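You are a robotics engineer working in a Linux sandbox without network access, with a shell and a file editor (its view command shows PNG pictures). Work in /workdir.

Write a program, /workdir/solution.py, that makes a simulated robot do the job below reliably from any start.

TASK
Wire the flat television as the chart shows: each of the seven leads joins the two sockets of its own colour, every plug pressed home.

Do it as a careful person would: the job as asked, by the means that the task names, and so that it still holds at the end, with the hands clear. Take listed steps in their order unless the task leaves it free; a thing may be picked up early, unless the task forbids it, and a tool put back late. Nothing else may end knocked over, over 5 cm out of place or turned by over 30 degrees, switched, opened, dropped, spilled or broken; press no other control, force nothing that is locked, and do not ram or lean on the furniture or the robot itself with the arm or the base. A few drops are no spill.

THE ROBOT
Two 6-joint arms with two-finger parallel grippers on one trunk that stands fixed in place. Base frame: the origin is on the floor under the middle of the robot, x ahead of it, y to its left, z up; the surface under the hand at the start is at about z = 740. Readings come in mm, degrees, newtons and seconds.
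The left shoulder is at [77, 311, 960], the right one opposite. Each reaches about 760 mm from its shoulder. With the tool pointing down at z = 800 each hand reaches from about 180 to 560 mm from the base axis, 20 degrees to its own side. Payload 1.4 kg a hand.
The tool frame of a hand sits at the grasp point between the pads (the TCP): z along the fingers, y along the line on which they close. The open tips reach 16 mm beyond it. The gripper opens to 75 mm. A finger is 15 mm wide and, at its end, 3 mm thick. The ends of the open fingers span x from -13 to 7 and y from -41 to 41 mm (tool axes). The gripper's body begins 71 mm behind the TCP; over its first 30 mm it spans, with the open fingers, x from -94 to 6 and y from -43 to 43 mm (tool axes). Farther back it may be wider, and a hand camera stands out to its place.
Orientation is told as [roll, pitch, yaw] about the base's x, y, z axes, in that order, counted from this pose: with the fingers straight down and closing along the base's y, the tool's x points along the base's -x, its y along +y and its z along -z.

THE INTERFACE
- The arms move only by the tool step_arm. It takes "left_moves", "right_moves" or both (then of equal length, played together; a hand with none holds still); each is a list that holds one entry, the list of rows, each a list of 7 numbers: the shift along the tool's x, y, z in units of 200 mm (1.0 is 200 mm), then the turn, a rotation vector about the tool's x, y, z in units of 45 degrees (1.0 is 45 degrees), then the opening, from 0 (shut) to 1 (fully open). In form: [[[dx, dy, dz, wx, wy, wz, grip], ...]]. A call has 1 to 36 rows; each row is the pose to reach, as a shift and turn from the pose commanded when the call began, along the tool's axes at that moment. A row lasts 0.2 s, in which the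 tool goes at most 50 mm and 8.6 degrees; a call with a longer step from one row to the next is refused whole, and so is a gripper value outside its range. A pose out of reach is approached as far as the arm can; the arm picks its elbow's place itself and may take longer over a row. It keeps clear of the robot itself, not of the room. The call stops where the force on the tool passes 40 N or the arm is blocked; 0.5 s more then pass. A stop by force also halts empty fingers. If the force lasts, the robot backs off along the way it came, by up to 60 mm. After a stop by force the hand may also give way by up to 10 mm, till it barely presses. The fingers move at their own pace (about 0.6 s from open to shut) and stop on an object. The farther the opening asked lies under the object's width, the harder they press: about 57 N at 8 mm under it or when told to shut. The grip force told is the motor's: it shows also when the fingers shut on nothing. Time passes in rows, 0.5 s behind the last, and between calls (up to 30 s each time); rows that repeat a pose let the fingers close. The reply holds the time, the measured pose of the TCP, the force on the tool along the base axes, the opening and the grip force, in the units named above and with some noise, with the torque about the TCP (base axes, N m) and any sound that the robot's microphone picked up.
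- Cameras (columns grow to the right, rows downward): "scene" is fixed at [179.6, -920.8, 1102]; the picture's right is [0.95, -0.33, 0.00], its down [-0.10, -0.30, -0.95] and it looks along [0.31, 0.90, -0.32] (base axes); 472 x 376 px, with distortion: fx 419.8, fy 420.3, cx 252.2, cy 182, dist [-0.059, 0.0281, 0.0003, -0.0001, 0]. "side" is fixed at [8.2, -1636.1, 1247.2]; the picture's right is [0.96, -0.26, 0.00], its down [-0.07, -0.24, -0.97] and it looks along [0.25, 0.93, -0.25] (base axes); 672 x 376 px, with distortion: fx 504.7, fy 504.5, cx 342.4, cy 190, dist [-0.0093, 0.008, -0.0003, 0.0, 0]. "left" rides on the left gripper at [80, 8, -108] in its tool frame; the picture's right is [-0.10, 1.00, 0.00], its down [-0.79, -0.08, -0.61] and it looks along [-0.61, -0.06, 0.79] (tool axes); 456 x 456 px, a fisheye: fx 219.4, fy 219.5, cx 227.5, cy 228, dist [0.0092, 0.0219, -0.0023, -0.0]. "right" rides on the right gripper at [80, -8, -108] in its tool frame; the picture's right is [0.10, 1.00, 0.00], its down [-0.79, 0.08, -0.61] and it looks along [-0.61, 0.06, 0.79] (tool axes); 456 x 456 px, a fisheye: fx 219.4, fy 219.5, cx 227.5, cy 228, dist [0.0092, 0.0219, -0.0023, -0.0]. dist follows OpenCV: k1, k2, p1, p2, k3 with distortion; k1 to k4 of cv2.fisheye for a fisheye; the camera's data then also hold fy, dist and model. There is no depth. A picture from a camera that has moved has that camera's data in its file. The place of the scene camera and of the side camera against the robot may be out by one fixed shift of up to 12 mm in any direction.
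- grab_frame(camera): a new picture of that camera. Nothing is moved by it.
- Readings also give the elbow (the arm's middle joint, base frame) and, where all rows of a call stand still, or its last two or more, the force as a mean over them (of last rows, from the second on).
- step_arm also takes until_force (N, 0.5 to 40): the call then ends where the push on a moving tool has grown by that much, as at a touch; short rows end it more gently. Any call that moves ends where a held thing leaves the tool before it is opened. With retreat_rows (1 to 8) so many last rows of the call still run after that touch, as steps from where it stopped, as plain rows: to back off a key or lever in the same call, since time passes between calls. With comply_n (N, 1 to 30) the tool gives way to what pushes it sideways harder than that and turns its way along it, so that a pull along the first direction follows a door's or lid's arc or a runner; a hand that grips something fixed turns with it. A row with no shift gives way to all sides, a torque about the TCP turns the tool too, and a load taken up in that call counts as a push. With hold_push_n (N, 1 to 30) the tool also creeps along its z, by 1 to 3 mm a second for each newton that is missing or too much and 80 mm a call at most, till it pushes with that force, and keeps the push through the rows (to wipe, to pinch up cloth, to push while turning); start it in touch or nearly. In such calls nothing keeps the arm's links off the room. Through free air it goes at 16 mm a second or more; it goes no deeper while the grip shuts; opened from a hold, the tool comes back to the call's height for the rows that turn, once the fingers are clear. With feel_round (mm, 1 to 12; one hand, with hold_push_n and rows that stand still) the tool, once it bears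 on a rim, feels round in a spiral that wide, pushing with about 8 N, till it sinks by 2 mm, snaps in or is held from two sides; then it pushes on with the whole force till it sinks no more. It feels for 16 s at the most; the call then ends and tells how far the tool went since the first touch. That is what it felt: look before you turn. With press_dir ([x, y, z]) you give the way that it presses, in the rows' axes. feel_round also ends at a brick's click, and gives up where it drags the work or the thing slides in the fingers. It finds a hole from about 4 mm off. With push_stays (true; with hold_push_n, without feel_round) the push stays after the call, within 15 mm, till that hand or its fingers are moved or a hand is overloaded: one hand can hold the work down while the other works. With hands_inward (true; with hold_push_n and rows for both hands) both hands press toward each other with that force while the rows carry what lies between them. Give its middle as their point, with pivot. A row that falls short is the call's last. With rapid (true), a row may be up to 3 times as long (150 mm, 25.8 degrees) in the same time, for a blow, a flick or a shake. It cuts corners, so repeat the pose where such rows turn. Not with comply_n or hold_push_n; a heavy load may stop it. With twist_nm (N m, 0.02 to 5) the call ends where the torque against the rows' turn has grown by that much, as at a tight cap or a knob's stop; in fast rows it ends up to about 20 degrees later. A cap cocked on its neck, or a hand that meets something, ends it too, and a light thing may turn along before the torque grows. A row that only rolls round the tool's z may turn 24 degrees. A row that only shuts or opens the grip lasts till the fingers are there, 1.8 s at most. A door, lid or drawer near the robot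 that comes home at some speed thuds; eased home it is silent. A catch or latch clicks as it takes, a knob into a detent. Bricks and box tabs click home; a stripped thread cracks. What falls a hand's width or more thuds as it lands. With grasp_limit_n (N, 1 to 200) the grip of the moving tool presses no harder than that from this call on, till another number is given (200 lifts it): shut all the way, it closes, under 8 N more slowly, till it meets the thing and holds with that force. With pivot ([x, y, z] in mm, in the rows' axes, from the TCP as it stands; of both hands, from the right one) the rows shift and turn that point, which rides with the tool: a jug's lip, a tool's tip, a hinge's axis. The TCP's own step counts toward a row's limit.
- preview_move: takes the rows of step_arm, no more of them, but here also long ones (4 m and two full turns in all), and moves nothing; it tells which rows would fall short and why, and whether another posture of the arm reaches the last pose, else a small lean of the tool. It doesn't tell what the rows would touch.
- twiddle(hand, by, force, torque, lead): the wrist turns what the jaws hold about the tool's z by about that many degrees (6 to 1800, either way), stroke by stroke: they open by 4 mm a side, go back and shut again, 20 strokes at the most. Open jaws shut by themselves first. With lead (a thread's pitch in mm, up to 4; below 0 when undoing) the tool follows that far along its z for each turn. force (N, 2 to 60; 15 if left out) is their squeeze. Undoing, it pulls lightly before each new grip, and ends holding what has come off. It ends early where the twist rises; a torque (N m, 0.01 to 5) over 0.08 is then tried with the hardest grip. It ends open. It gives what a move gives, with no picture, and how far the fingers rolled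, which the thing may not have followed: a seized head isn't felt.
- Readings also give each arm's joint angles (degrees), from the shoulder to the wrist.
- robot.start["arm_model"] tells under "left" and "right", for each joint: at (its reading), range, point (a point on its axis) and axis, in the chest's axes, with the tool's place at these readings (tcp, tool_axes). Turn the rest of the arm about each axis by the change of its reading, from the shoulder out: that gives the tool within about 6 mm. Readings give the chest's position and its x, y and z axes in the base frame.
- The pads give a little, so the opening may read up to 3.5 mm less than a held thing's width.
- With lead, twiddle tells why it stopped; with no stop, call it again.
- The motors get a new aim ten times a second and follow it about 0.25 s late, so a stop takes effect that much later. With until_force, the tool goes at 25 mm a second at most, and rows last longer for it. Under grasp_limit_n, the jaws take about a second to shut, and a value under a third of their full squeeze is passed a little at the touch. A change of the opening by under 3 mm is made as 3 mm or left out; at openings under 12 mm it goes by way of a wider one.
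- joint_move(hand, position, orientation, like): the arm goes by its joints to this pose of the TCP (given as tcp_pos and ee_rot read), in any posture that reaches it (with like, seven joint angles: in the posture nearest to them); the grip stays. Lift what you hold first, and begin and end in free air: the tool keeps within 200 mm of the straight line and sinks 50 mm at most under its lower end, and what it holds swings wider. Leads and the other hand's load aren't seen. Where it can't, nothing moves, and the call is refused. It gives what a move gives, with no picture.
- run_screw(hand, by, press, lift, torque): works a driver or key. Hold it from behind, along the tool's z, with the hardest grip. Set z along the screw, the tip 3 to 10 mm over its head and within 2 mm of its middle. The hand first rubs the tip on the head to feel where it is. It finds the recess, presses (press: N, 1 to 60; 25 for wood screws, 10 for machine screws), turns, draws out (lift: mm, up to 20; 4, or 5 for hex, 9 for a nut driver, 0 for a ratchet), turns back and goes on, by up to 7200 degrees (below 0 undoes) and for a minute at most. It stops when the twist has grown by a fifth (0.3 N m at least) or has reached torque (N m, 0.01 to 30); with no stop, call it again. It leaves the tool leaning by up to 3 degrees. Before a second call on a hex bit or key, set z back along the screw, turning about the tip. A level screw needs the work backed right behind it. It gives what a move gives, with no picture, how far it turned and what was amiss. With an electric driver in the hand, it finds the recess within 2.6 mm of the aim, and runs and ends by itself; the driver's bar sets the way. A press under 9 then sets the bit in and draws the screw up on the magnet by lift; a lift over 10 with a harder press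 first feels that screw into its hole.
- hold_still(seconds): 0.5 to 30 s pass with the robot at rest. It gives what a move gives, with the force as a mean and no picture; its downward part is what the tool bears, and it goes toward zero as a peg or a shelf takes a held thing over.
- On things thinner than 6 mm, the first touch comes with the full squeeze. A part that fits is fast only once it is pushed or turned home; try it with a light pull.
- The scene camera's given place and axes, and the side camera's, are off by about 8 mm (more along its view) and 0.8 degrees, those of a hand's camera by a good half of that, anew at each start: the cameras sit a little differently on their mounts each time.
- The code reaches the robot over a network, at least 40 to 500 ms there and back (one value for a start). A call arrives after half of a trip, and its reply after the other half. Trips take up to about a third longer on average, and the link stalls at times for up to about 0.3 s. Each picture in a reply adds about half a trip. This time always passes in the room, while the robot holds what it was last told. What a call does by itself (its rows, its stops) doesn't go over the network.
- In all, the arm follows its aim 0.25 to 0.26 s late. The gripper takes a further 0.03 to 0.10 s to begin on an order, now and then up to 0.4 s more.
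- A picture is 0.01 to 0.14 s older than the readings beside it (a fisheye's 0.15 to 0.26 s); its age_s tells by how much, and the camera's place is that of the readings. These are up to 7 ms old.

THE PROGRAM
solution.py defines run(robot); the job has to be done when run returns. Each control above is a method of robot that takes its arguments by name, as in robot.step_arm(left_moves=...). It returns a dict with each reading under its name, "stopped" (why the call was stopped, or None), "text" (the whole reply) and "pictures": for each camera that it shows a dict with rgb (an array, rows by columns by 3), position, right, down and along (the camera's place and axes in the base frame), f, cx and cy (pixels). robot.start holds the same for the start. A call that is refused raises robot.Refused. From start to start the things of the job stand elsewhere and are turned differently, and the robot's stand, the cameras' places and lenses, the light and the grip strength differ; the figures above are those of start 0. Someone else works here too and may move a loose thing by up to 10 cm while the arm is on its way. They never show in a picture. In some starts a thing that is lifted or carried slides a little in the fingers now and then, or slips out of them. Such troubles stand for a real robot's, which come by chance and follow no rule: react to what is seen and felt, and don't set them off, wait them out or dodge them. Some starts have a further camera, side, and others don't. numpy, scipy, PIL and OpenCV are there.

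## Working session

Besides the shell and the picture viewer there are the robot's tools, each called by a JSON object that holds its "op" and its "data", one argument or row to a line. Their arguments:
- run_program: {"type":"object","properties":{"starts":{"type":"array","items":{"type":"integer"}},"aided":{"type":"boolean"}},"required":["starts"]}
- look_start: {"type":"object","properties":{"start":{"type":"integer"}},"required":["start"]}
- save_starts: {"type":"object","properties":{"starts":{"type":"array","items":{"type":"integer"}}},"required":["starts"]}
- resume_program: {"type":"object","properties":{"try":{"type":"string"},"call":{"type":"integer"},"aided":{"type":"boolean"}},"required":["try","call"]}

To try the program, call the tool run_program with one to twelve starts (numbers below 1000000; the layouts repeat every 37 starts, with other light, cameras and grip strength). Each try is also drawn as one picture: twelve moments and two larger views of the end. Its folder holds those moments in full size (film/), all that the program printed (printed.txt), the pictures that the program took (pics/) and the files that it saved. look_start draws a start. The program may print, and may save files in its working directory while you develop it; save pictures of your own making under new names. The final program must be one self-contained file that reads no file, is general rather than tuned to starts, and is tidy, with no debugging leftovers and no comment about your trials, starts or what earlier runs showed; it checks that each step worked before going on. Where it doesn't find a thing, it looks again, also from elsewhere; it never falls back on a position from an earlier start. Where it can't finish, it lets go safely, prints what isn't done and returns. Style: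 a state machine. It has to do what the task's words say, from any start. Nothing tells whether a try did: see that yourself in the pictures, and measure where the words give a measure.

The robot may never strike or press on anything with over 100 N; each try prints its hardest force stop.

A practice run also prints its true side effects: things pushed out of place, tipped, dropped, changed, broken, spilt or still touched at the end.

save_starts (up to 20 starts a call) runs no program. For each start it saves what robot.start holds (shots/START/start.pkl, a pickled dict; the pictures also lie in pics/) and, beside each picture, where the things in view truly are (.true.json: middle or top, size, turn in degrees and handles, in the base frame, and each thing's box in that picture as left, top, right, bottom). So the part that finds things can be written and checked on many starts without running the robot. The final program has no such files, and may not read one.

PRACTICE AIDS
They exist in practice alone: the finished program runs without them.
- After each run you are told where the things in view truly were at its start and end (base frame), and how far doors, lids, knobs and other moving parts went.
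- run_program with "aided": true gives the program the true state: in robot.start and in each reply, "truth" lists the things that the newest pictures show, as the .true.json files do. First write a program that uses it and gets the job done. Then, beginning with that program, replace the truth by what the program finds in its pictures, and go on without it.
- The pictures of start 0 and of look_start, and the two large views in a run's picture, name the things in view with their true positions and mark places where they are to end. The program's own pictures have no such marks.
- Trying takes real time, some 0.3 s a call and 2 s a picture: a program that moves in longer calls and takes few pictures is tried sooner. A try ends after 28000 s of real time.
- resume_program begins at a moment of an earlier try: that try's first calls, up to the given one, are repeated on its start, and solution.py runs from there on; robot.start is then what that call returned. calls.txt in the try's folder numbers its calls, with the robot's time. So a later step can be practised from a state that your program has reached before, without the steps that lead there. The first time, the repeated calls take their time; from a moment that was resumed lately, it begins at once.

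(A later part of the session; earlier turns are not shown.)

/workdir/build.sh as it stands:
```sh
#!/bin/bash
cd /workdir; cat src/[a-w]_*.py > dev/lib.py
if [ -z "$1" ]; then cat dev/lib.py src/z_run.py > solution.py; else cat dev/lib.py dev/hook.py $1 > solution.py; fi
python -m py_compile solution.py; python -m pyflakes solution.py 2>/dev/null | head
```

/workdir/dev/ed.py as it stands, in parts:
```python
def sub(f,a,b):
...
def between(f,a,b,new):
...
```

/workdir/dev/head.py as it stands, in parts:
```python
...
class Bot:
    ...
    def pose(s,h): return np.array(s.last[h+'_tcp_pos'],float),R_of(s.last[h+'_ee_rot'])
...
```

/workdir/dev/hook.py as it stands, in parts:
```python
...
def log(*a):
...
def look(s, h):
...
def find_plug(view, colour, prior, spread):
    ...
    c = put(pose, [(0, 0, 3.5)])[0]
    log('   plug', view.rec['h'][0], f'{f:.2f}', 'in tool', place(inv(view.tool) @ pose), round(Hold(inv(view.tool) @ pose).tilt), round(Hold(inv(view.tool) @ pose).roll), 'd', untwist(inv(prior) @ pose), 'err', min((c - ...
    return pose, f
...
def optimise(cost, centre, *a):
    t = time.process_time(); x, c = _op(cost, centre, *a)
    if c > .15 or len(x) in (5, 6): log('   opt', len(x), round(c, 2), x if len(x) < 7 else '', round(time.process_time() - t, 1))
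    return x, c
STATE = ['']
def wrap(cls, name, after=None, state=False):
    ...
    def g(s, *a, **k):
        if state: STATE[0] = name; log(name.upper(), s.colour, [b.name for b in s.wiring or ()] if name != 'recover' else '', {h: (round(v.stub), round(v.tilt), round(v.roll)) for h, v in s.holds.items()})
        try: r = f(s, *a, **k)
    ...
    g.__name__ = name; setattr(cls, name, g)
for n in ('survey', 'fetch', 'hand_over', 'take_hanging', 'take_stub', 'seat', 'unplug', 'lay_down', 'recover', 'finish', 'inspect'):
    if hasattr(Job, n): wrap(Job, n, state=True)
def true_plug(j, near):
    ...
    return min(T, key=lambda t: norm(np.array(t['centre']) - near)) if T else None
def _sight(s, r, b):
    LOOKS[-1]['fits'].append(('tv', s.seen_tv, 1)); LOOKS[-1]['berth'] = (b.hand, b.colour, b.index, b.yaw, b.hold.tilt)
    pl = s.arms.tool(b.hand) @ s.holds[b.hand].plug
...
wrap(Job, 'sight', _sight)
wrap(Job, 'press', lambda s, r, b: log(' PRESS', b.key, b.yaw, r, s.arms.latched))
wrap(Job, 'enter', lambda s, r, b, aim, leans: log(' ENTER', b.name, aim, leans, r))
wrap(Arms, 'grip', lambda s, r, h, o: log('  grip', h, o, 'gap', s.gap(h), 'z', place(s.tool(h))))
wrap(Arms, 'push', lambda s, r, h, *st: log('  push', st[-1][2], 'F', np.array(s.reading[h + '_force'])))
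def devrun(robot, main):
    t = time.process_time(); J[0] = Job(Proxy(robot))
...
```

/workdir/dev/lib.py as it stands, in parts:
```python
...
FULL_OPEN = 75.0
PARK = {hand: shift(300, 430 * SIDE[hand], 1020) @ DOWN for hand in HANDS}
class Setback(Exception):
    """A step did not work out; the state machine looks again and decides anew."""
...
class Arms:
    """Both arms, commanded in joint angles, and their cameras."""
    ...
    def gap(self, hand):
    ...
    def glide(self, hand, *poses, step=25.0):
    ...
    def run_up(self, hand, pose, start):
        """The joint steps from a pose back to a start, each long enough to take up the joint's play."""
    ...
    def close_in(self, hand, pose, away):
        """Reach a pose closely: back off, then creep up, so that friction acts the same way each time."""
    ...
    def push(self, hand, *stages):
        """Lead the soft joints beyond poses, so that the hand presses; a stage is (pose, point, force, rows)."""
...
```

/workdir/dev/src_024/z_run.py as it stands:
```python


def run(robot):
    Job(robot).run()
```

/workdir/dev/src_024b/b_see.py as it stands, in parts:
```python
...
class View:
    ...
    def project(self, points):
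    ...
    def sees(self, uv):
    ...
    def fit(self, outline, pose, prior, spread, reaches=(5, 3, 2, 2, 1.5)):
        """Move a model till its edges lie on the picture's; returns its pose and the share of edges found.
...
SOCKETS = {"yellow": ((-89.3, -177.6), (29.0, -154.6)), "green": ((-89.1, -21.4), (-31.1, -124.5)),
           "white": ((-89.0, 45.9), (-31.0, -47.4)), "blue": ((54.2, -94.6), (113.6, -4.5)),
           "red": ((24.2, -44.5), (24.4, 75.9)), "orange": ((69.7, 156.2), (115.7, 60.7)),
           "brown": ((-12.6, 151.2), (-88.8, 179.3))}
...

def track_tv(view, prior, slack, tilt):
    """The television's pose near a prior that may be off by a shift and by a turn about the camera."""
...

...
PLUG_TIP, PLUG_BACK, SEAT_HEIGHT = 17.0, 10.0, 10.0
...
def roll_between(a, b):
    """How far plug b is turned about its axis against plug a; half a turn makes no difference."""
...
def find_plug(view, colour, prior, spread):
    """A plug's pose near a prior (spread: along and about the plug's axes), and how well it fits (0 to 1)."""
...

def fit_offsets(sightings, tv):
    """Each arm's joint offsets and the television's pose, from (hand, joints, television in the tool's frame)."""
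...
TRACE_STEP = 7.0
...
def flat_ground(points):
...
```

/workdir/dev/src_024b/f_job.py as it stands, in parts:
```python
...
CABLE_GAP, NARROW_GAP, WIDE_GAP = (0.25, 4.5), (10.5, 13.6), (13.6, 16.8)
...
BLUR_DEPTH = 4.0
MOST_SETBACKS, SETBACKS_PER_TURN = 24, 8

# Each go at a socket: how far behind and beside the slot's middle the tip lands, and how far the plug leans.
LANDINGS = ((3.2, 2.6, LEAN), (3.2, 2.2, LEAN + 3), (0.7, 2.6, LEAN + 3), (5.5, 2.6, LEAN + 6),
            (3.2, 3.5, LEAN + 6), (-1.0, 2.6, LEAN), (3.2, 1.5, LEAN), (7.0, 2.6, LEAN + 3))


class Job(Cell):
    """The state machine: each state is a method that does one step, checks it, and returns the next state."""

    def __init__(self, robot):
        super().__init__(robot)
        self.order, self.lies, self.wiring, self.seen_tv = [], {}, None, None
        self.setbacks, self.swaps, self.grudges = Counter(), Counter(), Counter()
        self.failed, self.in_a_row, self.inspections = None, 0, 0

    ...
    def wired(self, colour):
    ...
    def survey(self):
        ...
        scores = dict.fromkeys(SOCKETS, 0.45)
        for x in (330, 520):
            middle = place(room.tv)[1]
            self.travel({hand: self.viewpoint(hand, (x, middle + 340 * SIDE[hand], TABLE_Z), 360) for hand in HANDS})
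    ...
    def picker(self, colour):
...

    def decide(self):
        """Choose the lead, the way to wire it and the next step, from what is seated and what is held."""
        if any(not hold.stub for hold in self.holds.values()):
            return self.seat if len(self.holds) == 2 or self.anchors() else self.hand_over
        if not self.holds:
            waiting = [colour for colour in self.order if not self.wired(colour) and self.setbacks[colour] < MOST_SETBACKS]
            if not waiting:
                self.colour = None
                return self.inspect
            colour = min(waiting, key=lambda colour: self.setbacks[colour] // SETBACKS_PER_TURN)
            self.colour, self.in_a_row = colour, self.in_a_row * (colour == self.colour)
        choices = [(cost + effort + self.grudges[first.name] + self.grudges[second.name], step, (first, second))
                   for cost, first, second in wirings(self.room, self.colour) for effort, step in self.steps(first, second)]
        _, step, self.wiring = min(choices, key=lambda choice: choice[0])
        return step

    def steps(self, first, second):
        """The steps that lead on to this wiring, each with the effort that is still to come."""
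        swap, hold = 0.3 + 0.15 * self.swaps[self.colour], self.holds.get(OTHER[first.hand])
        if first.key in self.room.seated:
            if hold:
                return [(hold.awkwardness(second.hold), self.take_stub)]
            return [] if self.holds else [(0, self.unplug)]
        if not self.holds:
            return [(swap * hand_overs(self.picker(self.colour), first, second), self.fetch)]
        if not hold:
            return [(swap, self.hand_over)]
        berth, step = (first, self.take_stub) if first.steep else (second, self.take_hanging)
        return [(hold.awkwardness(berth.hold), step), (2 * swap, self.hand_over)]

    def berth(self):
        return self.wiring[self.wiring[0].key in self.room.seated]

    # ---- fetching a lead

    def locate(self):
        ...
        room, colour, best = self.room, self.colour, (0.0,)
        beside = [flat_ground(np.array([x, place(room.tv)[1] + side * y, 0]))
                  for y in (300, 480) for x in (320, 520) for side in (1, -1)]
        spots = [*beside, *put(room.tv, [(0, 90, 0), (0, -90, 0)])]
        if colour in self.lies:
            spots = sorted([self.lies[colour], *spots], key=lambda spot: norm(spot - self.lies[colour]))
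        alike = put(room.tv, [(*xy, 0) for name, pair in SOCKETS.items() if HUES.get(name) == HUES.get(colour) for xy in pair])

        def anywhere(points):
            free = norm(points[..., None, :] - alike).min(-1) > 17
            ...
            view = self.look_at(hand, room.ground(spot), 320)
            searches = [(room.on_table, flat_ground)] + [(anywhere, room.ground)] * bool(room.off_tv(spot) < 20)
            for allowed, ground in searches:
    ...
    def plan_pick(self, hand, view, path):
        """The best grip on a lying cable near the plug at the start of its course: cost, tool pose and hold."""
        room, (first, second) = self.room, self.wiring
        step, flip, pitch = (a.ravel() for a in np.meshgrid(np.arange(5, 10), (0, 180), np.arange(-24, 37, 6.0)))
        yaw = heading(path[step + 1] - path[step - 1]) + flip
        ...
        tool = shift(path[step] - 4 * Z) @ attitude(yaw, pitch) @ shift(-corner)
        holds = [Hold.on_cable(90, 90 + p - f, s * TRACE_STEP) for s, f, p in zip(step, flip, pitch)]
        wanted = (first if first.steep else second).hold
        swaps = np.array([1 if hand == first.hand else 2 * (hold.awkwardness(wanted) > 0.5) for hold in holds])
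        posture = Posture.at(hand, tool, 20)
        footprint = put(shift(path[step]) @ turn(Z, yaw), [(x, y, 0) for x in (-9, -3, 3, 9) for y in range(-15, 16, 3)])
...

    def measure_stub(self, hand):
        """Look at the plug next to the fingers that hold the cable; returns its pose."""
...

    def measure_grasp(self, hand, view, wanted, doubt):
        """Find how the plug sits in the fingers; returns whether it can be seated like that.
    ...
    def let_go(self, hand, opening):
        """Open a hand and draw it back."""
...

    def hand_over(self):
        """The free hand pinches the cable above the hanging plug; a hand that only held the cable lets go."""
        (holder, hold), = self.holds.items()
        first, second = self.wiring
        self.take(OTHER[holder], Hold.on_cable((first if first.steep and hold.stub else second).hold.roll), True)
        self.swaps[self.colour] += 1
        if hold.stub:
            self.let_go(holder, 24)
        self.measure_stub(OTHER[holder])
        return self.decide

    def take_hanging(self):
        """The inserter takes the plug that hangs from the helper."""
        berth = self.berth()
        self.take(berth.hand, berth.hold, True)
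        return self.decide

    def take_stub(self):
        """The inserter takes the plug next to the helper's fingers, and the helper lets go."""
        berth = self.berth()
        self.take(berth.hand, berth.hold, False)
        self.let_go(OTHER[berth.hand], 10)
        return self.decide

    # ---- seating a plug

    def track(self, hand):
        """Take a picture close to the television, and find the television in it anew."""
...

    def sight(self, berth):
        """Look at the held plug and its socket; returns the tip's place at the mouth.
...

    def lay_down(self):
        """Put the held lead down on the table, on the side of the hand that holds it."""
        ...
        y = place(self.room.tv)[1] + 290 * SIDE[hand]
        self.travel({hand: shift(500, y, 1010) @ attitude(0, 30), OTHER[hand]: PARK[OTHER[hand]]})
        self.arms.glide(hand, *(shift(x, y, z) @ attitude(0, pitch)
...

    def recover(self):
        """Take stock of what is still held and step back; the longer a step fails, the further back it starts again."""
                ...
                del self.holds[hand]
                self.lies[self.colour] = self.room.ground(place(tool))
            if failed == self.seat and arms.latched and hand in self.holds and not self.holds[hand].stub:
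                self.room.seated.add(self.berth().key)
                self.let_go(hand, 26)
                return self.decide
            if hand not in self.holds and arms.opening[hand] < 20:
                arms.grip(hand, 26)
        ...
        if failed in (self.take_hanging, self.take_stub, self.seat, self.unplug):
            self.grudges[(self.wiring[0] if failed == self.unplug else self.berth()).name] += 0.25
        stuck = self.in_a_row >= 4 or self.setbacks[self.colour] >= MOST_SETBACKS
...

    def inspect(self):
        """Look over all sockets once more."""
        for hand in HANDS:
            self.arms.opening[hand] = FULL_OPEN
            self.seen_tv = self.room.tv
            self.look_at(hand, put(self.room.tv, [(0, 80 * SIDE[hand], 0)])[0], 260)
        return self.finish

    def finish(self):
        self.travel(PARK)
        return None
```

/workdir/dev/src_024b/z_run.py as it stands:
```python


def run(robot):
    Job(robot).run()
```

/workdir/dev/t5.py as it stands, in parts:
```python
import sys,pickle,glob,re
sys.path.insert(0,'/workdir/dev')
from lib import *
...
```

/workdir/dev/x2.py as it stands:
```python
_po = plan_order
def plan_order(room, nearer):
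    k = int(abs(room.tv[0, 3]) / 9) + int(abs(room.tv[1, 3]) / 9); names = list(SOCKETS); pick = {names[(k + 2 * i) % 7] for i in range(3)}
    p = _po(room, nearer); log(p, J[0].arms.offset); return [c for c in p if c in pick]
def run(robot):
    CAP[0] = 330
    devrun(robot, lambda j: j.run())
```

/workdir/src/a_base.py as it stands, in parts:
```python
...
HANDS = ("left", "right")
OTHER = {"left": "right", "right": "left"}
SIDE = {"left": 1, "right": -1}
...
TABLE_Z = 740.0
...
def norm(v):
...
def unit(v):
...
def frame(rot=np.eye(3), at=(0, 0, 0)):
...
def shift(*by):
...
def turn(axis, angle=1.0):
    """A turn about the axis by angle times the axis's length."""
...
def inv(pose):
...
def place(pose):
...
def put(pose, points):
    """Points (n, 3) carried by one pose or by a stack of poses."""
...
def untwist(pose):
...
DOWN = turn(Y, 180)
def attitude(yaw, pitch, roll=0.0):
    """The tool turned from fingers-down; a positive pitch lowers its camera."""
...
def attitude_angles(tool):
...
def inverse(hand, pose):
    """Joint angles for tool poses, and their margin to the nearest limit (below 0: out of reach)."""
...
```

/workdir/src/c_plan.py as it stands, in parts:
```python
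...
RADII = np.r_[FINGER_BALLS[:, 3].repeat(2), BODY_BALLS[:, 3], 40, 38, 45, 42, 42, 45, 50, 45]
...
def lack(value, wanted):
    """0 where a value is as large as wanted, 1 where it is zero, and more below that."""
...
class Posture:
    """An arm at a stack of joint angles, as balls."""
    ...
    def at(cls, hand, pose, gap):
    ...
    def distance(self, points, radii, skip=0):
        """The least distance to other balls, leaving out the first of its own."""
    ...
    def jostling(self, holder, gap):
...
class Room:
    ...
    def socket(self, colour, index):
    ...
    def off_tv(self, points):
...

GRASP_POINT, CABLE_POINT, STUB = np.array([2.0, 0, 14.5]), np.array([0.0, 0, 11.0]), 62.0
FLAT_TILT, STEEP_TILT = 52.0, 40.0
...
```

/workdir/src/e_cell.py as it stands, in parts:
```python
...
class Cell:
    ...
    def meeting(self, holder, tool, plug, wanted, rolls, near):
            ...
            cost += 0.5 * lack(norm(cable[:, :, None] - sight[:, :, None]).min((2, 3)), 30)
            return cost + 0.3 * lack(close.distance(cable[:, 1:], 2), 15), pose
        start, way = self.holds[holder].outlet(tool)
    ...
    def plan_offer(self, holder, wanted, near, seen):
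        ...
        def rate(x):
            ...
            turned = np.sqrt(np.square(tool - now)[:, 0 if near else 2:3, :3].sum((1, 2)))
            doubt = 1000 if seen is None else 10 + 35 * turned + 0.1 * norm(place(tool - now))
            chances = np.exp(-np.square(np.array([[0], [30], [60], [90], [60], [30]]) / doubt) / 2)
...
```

```bash
cd /workdir/dev; cat > /tmp/e2.py <<'E'
import sys; sys.path.insert(0,'/workdir/dev')
from ed import *
sub('c_plan.py','11.0]), 62.0','11.0]), 56.0')
sub('e_cell.py','0.3 * lack(close.distance(cable[:, 1:], 2), 15), pose','0.3 * np.tanh(lack(close.distance(cable[:, 1:], 2), 15)), pose')
sub('e_cell.py','10 + 35 * turned + 0.1 * norm(place(tool - now))','10 + 35 * turned + (0.4 if anchors else 0.1) * norm(place(tool - now))')
f='f_job.py'
between(f,'# Each go at a socket','class Job','''# Each go at a socket: how far behind and beside the slot's middle the tip lands, and how far the plug leans.
NARROW_LANDINGS = ((5, 2.6, LEAN), (7, 2.2, LEAN + 3), (3, 2.6, LEAN + 3), (9, 2.6, LEAN + 5), (5, 3.5, LEAN + 5), (1, 2.6, LEAN))
WIDE_LANDINGS = ((5.5, 4, LEAN + 2), (8.5, 4, LEAN + 2), (2.5, 4, LEAN + 5), (6, 4, LEAN - 4), (6, 4, LEAN + 9), (11, 4, LEAN))
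# Each push on a plug that has entered: the force, and the leans and spins through which the plug is rocked.
PUSHES = ((22, [(0, 0, 0)]), (24, [(0, 0, 5), (0, 0, -5), (0, 0, 0)]), (28, [(-4, 0, 0), (4, 3, 0), (0, -3, 0)]),
          (32, [(0, 0, 8), (0, 0, -8), (0, 0, 0)]), (37, [(0, 0, 0)]))


''')
sub(f,'self.order, self.lies, self.wiring, self.seen_tv = [], {}, None, None','self.order, self.lies, self.berth, self.seen_tv = [], {}, None, None')
sub(f,'for x in (330, 520):\n            middle','for x in (290, 500):\n            middle')
between(f,'    def decide(self)','    # ---- fetching a lead','''    def decide(self):
        """Choose the lead, the way to wire it and the next step, from what is seated and what is held."""
        if self.arms.heard["pop"]:
            return self.inspect
        if any(not hold.stub for hold in self.holds.values()):
            return self.seat if len(self.holds) == 2 or self.anchors() else self.hand_over
        if not self.holds:
            waiting = self.waiting()
            if not waiting:
                self.colour = None
                return self.inspect
            colour = min(waiting, key=lambda colour: self.setbacks[colour] // SETBACKS_PER_TURN)
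            self.colour, self.in_a_row = colour, self.in_a_row * (colour == self.colour)
        choices = [(cost + effort + self.grudges[first.name] + self.grudges[second.name], step, berth)
                   for cost, first, second in wirings(self.room, self.colour) for effort, step, berth in self.steps(first, second)]
        _, step, self.berth = min(choices, key=lambda choice: choice[0])
        return step

    def waiting(self):
        return [colour for colour in self.order if not self.wired(colour) and self.setbacks[colour] < MOST_SETBACKS]

    def steps(self, first, second):
        """The step, if any, that leads on to this wiring: the effort that is still to come, the step and its berth."""
        swap, hold = 0.3 + 0.15 * self.swaps[self.colour], self.holds.get(OTHER[first.hand])
        if first.key in self.room.seated:
            return [(0, self.take_stub, second)] if hold else [] if self.holds else [(0, self.unplug, first)]
        if not self.holds:
            return [(swap * (self.picker(self.colour) == first.hand), self.fetch, first)]
        if not hold or hold.hidden:
            return [(swap * (2 if hold else 1), self.hand_over, first)]
        return [(0, self.take_stub if first.steep else self.take_hanging, first)]

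''')
between(f,'        beside = [flat_ground','        alike = put','''        beside = [flat_ground(np.array([x, place(room.tv)[1] + side * y, 0]))
                  for y in (300, 480) for x in (290, 500) for side in (1, -1)]
        spots = [*beside, *put(room.tv, [(0, 90, 0), (0, -90, 0)])]
        if colour in self.lies:
            spots = sorted([self.lies[colour] - 30 * X, *spots], key=lambda spot: norm(spot - self.lies[colour]))
        if colour not in self.fallen:
            spots.sort(key=lambda spot: room.off_tv(spot) < -20)
''')
sub(f,'bool(room.off_tv(spot) < 20)','bool(room.off_tv(spot) < (60 if colour in self.fallen else -20))')
sub(f,"self.failed, self.in_a_row, self.inspections = None, 0, 0","self.failed, self.in_a_row, self.fallen = None, 0, set()")
sub(f,'room, (first, second) = self.room, self.wiring','room = self.room')
sub(f,'np.arange(5, 10), (0, 180)','np.arange(6, 11), (0, 180)')
between(f,'        holds = [Hold.on_cable(90, 90','        posture = Posture.at(hand, tool, 20)','''        holds = [Hold.on_cable(90 + p - f, s * TRACE_STEP) for s, f, p in zip(step, flip, pitch)]
        swaps = np.array([1 if hand == self.berth.hand else 2 * hold.hidden for hold in holds])
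''')
between(f,'    def measure_stub','    def measure_grasp','''    def seek(self, view, plug, *spreads):
        """The plug's pose in a picture, or None; it is sought more widely till it fits well."""
        best = 0.4, None
        for spread in spreads:
            if best[0] < 0.62:
                best = max(best, find_plug(view, self.colour, plug, spread)[::-1], key=lambda fit: fit[0])
        return best[1]

    def measure_stub(self, hand):
        """Look at the plug next to the fingers that hold the cable; returns its pose."""
        hold, tool = self.holds[hand], self.arms.tool(hand)
        if not hold.hidden:
            plug = self.seek(self.arms.look(hand), hold.near(tool), (9, 9, 6, 14, 14, 60), (18, 18, 12, 28, 28, 60))
            if plug is not None:
                self.holds[hand] = Hold.on_cable(hold.tilt, 1.01 * norm(place(inv(tool) @ plug) - CABLE_POINT))
                return plug
        return hold.near(tool)

    # ---- from hand to hand

    def spot(self, hand, plug, plane, *spreads):
        """The plug's pose in a new picture, and the normal of the plane in which the picture shows its axis to lie.

        One picture hardly shows how the axis tilts within that plane; the plane from another side settles it.
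        """
        view = self.arms.look(hand)
        plug = self.seek(view, plug, *spreads)
        if plug is None:
            raise Setback("the plug is not where it should be")
        axis = plug[:3, 2]
        normal = unit(np.cross(place(plug) - view.eye, axis))
        if plane is not None and norm(np.cross(normal, plane)) > 0.4:
            line = unit(np.cross(normal, plane))
            tilt = turn(np.cross(axis, line * np.sign(line @ axis)), np.degrees(1))
            plug = frame((tilt @ plug)[:3, :3], place(plug))
        return plug, normal

    def meet(self, hand, wanted, near):
        """Bring the hands together till the free one is just short of its grip; returns the plug's pose and plane."""
        arms, holder, seen = self.arms, OTHER[hand], None
        arms.opening[hand] = TAKE_GAP
        wide, close = [(18, 18, 18, 14, 14, 60), (30, 30, 30, 25, 25, 60)], [(8, 8, 6, 8, 8, 25), (16, 16, 14, 18, 18, 60)]
        for limit in np.arange(0.8, 1.7, 0.1):
            cost, tool, plug, grip = self.plan_offer(holder, wanted, near, seen)
            if cost > 5:
                break
            self.travel({holder: tool, hand: grip @ shift(0, 0, -70)})
            arms.robot.hold_still(seconds=1.5)
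            seen, plane = (self.measure_stub(holder), None) if near else self.spot(hand, plug, None, *wide)
            cost, grip = self.plan_grip(hand, wanted, seen, near)
            if cost > limit + 0.2:
                continue
            if plane is None or abs(plane @ grip[:3, 1]) > 0.75:
                self.travel({hand: self.plan_glance(hand, seen, grip)})
                seen, plane = self.spot(hand, seen, plane, *close)
            self.travel({hand: grip @ shift(0, 0, -45)})
            seen, _ = self.spot(hand, seen, plane, *close)
            cost, grip = self.plan_grip(hand, wanted, seen, near)
            if cost < limit and norm(untwist(inv(arms.tool(hand)) @ grip)[3:]) < 35:
                return seen, plane
        raise Setback("the hands cannot meet at the plug")

    def take(self, hand, wanted, near):
        """Steer the open fingers to a grip on, or behind, a plug that the other hand offers, and shut them."""
        arms = self.arms
        plug, plane = self.meet(hand, wanted, near)
        goal, target = self.plan_grip(hand, wanted, plug, near)[1], wanted.target(plug)
        tolerance, deeper = np.array([5, 6, 2.5] if wanted.stub else [2, 3, 2]), 2 * Z * bool(wanted.stub)
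        for back in (26, 12, 0, 0, 0, 0):
            better = self.plan_grip(hand, wanted, plug, near)[1]
            if back and norm(untwist(inv(goal) @ better)[3:]) < 30:
                goal = better
            if back or norm(wanted.target(plug) - target) < 9:
                target = wanted.target(plug)
            elif not near:
                # The gripper's body has met the cable; laid flatter, it stands back from it.
                goal = goal @ turn(Y, -3)
            goal = wanted.centred(goal, target) @ shift(deeper)
            if inverse(hand, goal)[1] < 2:
                raise Setback("the plug is out of reach")
            arms.close_in(hand, goal @ shift(0, 0, -back), arms.run_up(hand, goal, goal @ shift(0, 0, -16)))
            plug, _ = self.spot(hand, plug, plane, (6, 6, 5, 3, 3, 12 + back / 2), (12, 12, 9, 9, 9, 30))
            miss = norm((put(inv(arms.tool(hand)), [wanted.target(plug)])[0] + deeper - wanted.point) / tolerance)
            if not back and miss < 1.2:
                break
        if miss > 3.5:
            raise Setback("the plug gives way to the fingers")
        hold = wanted if wanted.stub else Hold(inv(arms.tool(hand)) @ plug)
        arms.grip(hand, 0)
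        low, high = CABLE_GAP if wanted.stub else WIDE_GAP if wanted.wide else NARROW_GAP
        if low < arms.gap(hand) < high:
            self.holds[hand] = hold
            if wanted.stub or self.measure_grasp(hand, arms.look(hand), wanted, 1.0):
                return
        self.let_go(hand, TAKE_GAP)
        raise Setback("the grip did not close well")

''')
between(f,'    def hand_over(self)','    def track','''    def hand_over(self):
        """The free hand pinches the cable above the hanging plug; a hand that only held the cable lets go."""
        (holder, hold), = self.holds.items()
        self.take(OTHER[holder], Hold.on_cable(), False)
        self.swaps[self.colour] += 1
        if hold.stub:
            self.let_go(holder, 24)
        self.measure_stub(OTHER[holder])
        return self.decide

    def take_hanging(self):
        """The inserter takes the plug that hangs from the helper."""
        self.take(self.berth.hand, self.berth.hold, False)
        return self.decide

    def take_stub(self):
        """The inserter takes the plug next to the helper's fingers, which draw out from between its own and let go."""
        helper = OTHER[self.berth.hand]
        self.take(self.berth.hand, self.berth.hold, True)
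        self.arms.glide(helper, self.arms.tool(helper) @ shift(4, 0, -16), step=6)
        self.let_go(helper, 13)
        return self.decide

    # ---- seating a plug

''')
between(f,'    def sight(self, berth)','    def lay_down','''    def sight(self):
        """Look at the held plug and its socket; returns the tip's place at the mouth.

        How far off the tip is, is the least certain; so also the height at which it shows over the slot's middle.
        """
        berth = self.berth
        view = self.track(berth.hand)
        if not self.measure_grasp(berth.hand, view, berth.hold, 0.05):
            raise Setback("the plug has shifted in the fingers")
        tip = put(view.tool @ self.holds[berth.hand].plug, [PLUG_TIP * Z])[0]
        # Blur makes the plug look smaller, and so farther off against the sockets, than it is.
        self.seen_tv = shift(BLUR_DEPTH * unit(tip - view.eye)) @ self.seen_tv
        tip, eye = put(inv(berth.mouth(self.seen_tv)), [tip, view.eye])
        return tip, tip[2] - tip[0] * (tip - eye)[2] / (tip - eye)[0]

    def tool_for(self, tip, *leans):
        return self.berth.plug(self.seen_tv, np.array(tip, float), *leans) @ inv(self.holds[self.berth.hand].plug)

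    def bear(self, *stages):
        """Press the tip through stages, each (place at the mouth, leans, force, rows); returns whether it has snapped."""
        mouth = self.berth.mouth(self.seen_tv)
        self.arms.push(self.berth.hand, *((self.tool_for(tip, *leans), put(mouth, [tip])[0], mouth[:3, :3] @ force, rows)
                                          for tip, leans, force, rows in stages))
        return self.arms.heard["snap"] > 0

    def land(self, aim, leans):
        """Set the leaning plug's tip down on a point of the socket's mouth; returns whether it could be steered there."""
        hand, tool = self.berth.hand, self.tool_for(aim, *leans)
        away = self.arms.run_up(hand, tool, shift(0, 0, 10) @ tool)
        for height in (9, 7, 7, 7, 7):
            self.arms.close_in(hand, self.tool_for(aim + height * Z, *leans), away)
            miss = norm((self.sight()[0] - aim - height * Z) / [3, 2.2, 3])
            if miss < 1:
                break
        if miss < 2.5:
            self.arms.close_in(hand, self.tool_for(aim, *leans), away)
        return miss < 2.5

    def enter(self, aim, leans):
        """Slide the tongue's low corner into a corner of the slot and stand the plug up; returns whether it is in."""
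        across, along = self.berth.cornering(np.sign(leans[1]))
        halfway, upright = aim * (Y if self.berth.hold.wide else X), np.multiply(along, (0.6, 0.5, 1.3))
        if self.bear((aim, leans, (1, np.sign(leans[1]), -6), 2), (halfway, leans, across, 5), (-1.5 * Z, leans, along, 5),
                     (-1.5 * Z, leans, along, 1), (-3 * Z, (), upright, 7)):
            return True
        tip, height = self.sight()
        return abs(tip[1]) < 1.6 and abs(tip[0]) < 6 and height < 0.8

    def press(self):
        """Push the entered plug, ever harder and rocking it a little; returns whether it has snapped home."""
        home, thrust = (SEAT_HEIGHT - PLUG_TIP) * Z, self.berth.thrust(self.seen_tv)[1]
        for force, rocking in PUSHES:
            if self.arms.heard["snap"] or self.bear(*((home, leans, force * thrust, 4) for leans in rocking)):
                break
        return self.bear((home, (), 4 * thrust, 3), (home, (), thrust, 1))

    def seat(self):
        """Bring the held plug to its socket and press it home."""
        arms, berth = self.arms, self.berth
        hand, helper, sides = berth.hand, OTHER[berth.hand], berth.sides(self.room)
        self.seen_tv, arms.heard["snap"] = self.room.tv, 0
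        self.travel({hand: self.tool_for(35 * Z, LEAN, sides[0]),
                     helper: self.plan_escort(berth, sides) if helper in self.holds else PARK[helper]})
        self.sight()
        for count, (back, aside, lean) in enumerate(WIDE_LANDINGS if berth.hold.wide else NARROW_LANDINGS):
            side = sides[-(count % 3 == 2)]
            aim = np.array([-back, -aside * np.sign(side), 0.5])
            if self.land(aim, (lean, side)) and self.enter(aim, (lean, side)) and self.press():
                return self.release
            tool = arms.tool(hand)
            arms.glide(hand, tool, shift(0, 0, 12) @ tool, shift(0, 0, 24) @ tool, step=10)
        raise Setback("the plug does not go in")

    def release(self):
        """Let go of the plug that has snapped home."""
        self.room.seated.add(self.berth.key)
        self.let_go(self.berth.hand, 26)
        return self.decide

    # ---- setbacks and the end

    def unplug(self):
        """Pull the lead's seated plug out again, as the way to get hold of its loose end."""
        arms, berth = self.arms, self.berth
        hand, self.seen_tv = berth.hand, self.room.tv
        arms.opening[hand] = 32
        tool = berth.seated(self.seen_tv) @ inv(berth.hold.plug)
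        self.travel({hand: tool @ shift(0, 0, -55), OTHER[hand]: PARK[OTHER[hand]]})
        away = arms.run_up(hand, tool, tool @ shift(0, 0, -16))
        for back in (28, 10, 0):
            self.track(hand)
            tool = berth.seated(self.seen_tv) @ inv(berth.hold.plug) @ shift(-1, 0, 2)
            arms.close_in(hand, tool @ shift(0, 0, -back), away)
        arms.grip(hand, 0)
        tool, (low, high) = arms.tool(hand), WIDE_GAP if berth.hold.wide else NARROW_GAP
        for force in (18, 23, 28, 33, 38) if low < arms.gap(hand) < high else ():
            arms.push(hand, (tool, place(tool @ berth.hold.plug), force * Z, 5))
            if arms.heard.pop("pop", 0):
                self.room.seated.discard(berth.key)
                self.holds[hand] = berth.hold
                arms.glide(hand, shift(0, 0, 110) @ tool)
                self.measure_grasp(hand, arms.look(hand), berth.hold, 3.0)
                return self.decide
        arms.glide(hand, tool)
        self.let_go(hand, 32)
        raise Setback("the plug does not come out")

''')
between(f,'        self.travel({hand: shift(500, y, 1010)','    def recover','''        self.travel({hand: shift(560, y, 990) @ attitude(0, 40), OTHER[hand]: PARK[OTHER[hand]]})
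        self.arms.glide(hand, *(shift(x, y, z) @ attitude(0, pitch)
                                for x, z, pitch in ((560, 930, 35), (440, 860, 20), (350, 800, 5), (270, 765, 0))))
        self.let_go(hand, 26)
        self.lies[self.colour] = np.array([370, y, TABLE_Z])
        return self.decide

''')
between(f,'                self.lies[self.colour] = self.room.ground(place(tool))','            if hand not in self.holds and arms.opening','''                self.lies[self.colour] = self.room.ground(place(tool))
                self.fallen.add(self.colour)
            if failed == self.seat and arms.heard["snap"] and hand == self.berth.hand:
                return self.release
''')
sub(f,"self.grudges[(self.wiring[0] if failed == self.unplug else self.berth()).name] += 0.25","self.grudges[self.berth.name] += 0.25")
between(f,'    def inspect','    def finish','''    def inspect(self):
        """Look over the seated plugs, at the end and after the sound of one that came out."""
        self.arms.heard["pop"], doubtful = 0, set(self.room.seated)
        for side, yaw, pitch in product((1, -1), (0, -60), (10, 35)):
            hand = next((hand for hand in HANDS[::side] if hand not in self.holds), None)
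            keys = [key for key in doubtful if side * SOCKETS[key[0]][key[1]][1] > -50]
            if hand and keys:
                self.arms.opening[hand], self.seen_tv = FULL_OPEN, self.room.tv
                target = np.mean([place(self.room.socket(*key)) for key in keys], 0)
                self.look_at(hand, target, 240, yaw * SIDE[hand], pitch)
                view = self.track(hand)
                doubtful -= {key for key in doubtful if is_plugged(view, key[0], self.seen_tv @ shift(*SOCKETS[key[0]][key[1]], 0))}
        self.room.seated -= doubtful
        return self.decide if self.holds or self.waiting() else self.finish

''')
s=open('/workdir/src/b_see.py').read()
s=s.replace('''def fit_offsets(''','''def is_plugged(view, colour, socket):
    """Whether a picture shows a plug home in this socket."""
    seated = socket @ shift(SEAT_HEIGHT * Z) @ DOWN
    if not view.sees(view.project(place(seated)[None]))[0]:
        return False
    return find_plug(view, colour, seated, (1, 1, 1, 2, 2, 2))[1] > 0.4


def fit_offsets(''')
open('/workdir/src/b_see.py','w').write(s)
f='/workdir/dev/hook.py'
sub(f,"[b.name for b in s.wiring or ()] if name != 'recover' else '', {h: (round(v.stub), round(v.tilt), round(v.roll)) for h, v in s.holds.items()}","s.berth.name if s.berth and name != 'recover' else '', {h: (round(v.stub), round(v.tilt)) for h, v in s.holds.items()}")
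sub(f,"round(Hold(inv(view.tool) @ pose).roll)","round(roll_between(turn(Y, Hold(inv(view.tool) @ pose).tilt), inv(view.tool) @ pose))")
sub(f,"def _sight(s, r, b):\n","def _sight(s, r):\n    b = s.berth\n")
sub(f,"lambda s, r, b: log(' PRESS', b.key, b.yaw, r, s.arms.latched)","lambda s, r: log(' PRESS', r)")
sub(f,"lambda s, r, b, aim, leans: log(' ENTER', b.name, aim, leans, r)","lambda s, r, aim, leans: log(' ENTER', aim, leans, r)")
sub(f,"'seat', 'unplug'","'seat', 'release', 'unplug'")
sub(f,"if c > .15 or len(x) in (5, 6): log(","if c > .3: log(")
sub(f,"def devrun","""wrap(Job, 'plan_grip', lambda s, r, h, w, p, n: log('  gripcost %.2f' % r[0], 'jostle %.2f' % Posture.at(h, r[1], TAKE_GAP).jostling(s.posture(OTHER[h]), TAKE_GAP), np.round(attitude_angles(r[1]))) if STATE[1:] != [round(r[0], 1)] and not STATE.__setitem__(slice(1, None), [round(r[0], 1)]) else 0)
wrap(Job, 'plan_offer', lambda s, r, *a: log('  offer %.2f' % r[0], place(r[1]).round(), np.round(attitude_angles(r[1]))))
def _spot(s, r, h, *a):
    LOOKS[-1]['fits'].append(('plug', s.colour, r[0], np.ones(6), r[0], 1)); t = true_plug(s, place(r[0]))
    if a[1] is not None: log('   fused tilt', round(Hold(inv(s.arms.tool(h)) @ r[0]).tilt), 'vert', round(np.degrees(np.arccos(abs(r[0][2, 2])))), t['tilt'] if t else '')
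wrap(Job, 'spot', _spot)
_play = Arms.play
def play(s, rows, *a):
    try: _play(s, rows, *a)
    finally:
        if 'other arm' in s.reading['text']:
            P = {h: Posture(h, np.array(rows[h]) if h in rows else s.aim[h][None], 20) for h in HANDS}
            log('   ARMS dist', P['left'].distance(P['right'].balls, RADII).round())
Arms.play = play
def devrun""")
E
python /tmp/e2.py; cd ..; ./build.sh dev/x2.py; cd dev; python tp.py 56; sed -n 43,93p ../src/b_see.py | grep -n "def sees" -A3; cat ../sm.py
```

```text
0 ora l 0,-90 | 0.17 [1043   95   36  -23] 120000000 re 0.27 | 0.74 [906  92  78   8] 119992001 re 0.89 0.7s
1 yel r 90,90 | 0.21 [1056  -93   42   22] 000110000 re 0.24 | 0.61 [908 -95  86  -4] 001149921 re 0.85 0.7s
3 bro l -90,-90s | 0.20 [1030   97   40  -21] 000001000 re 0.24 | 1.13 [889  98  78   3] 249999994 re 1.19 0.7s
8 blu l 0,0 | 0.18 [1043   89   37  -25] 120000000 re 0.27 | 0.73 [898  90  81   6] 910111999 re 0.83 0.7s
8 ora l 0,-90 | 0.18 [1038   96   42  -21] 020000000 re 0.26 | 0.77 [897  94  81   2] 029994111 re 0.87 0.7s
2 red l -90,-90 | 0.21 [1060   91   45  -24] 000001100 re 0.25 | 0.62 [917  96  77   8] 112992001 re 0.75 0.7s
18 gre l -90,-90 | 0.19 [1045   94   43  -23] 000001100 re 0.22 | 0.75 [912  96  79  -1] 012399710 re 0.68 0.7s
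18 bro l -90s,90s | 0.87 [1029   97   79   -1] 000199510 re 0.54 | 1.17 [870 104  68   0] 369999995 re 1.23 0.7s
11 whi l -90,-90 | 0.21 [1046  102   40  -24] 000001100 re 0.23 | 0.62 [907  97  76   5] 112393001 re 0.73 0.7s
6 bro r 90,90 | 0.19 [1035  -98   36   23] 000010000 re 0.24 | 0.83 [907 -68  77 -65] 600009999 re 0.98 0.7s
50:    def sees(self, uv):
51-        return sample(self.free, uv, 0) > 0.5
import sys,re,glob,collections
short={'FETCH':'F','HAND_OVER':'HO','TAKE_HANGING':'TH','TAKE_STUB':'TS','SEAT':'S','UNPLUG':'U','LAY_DOWN':'LAY','INSPECT':'I','FINISH':'END','SURVEY':'SV'}
why={'not well between':'pinch','no longer there':'gone','was not found':'nolead','lies out of reach':'far','not where it should':'noplug','cannot meet':'meet','plug is out of reach':'reach','gives way':'gives','did not close':'close','made out':'tv','has shifted':'shift','does not go in':'noin','come out':'noout','left the tool':'DROP','blocked':'BLOCK','force':'FORCE'}
tot=collections.Counter()
for d in sorted(glob.glob(f'runs/{sys.argv[1]}_start*'),key=lambda s:int(s.split('start')[1])):
    out=[];col=None;st=None
    try: lines=open(d+'/log.txt').read().split('\n')
    except: continue
    for l in lines:
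        w=l.split()
        if len(w)<3: continue
        if w[2] in short:
            if w[3]!=col: col=w[3]; out.append(f'[{col}]')
            st=short[w[2]]; out.append(st+w[1]); tot[st]+=1
        elif w[2]=='SETBACK':
            k=next((v for k,v in why.items() if k in l),l[20:60]); out[-1]+='!'+k; tot[st+'!'+k]+=1
        elif w[2]=='ENTER': out[-1]+='+' if w[-1]=='True' else '-'; tot['enter'+w[-1]]+=1
        elif w[2]=='PRESS': out[-1]+='P' if w[-2]=='True' else 'p'; tot['press'+w[-2]]+=1
        elif 'heard: pop' in l or 'heard: thud' in l: out[-1]+='(pop)' if 'pop' in l else '(thud)'
        elif w[2]=='WALL' and len(sys.argv)>2: out.append(l[12:])
        elif w[2]=='Traceback' and 'cap' not in ''.join(lines[-6:]): out.append('CRASH')
    print(d.split('start')[1]+':',' '.join(out))
print(dict(sorted(tot.items())))
```

```bash
cd /workdir; sed -i "s/out\[-1\]+='P' if w\[-2\]=='True' else 'p'; tot\['press'+w\[-2\]\]+=1/out[-1]+='P' if w[-1]=='True' else 'p'; tot['press'+w[-1]]+=1/" sm.py; sed -i 's/CAP\[0\] = 330/CAP[0] = 300/' dev/x2.py; ./build.sh dev/x2.py; grep -n "wiring\b\|latched\|\.hanging\|\.seen\b\|\.roll\b" solution.py | cut -c1-140
```

```text
357:                tangent, first, second = np.roll(np.eye(3), -axis, 0)
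465:            faces.append(middle + np.roll(np.c_[np.full(4, side), square * [1, side]], axis, 1) * size / 2)
497:        normal = (unit(np.roll(corners, -1, -2) - corners)[..., ::-1] * [-1, 1]).astype(np.float32)
1472:        """The step, if any, that leads on to this wiring: the effort that is still to come, the step and its berth."""
```

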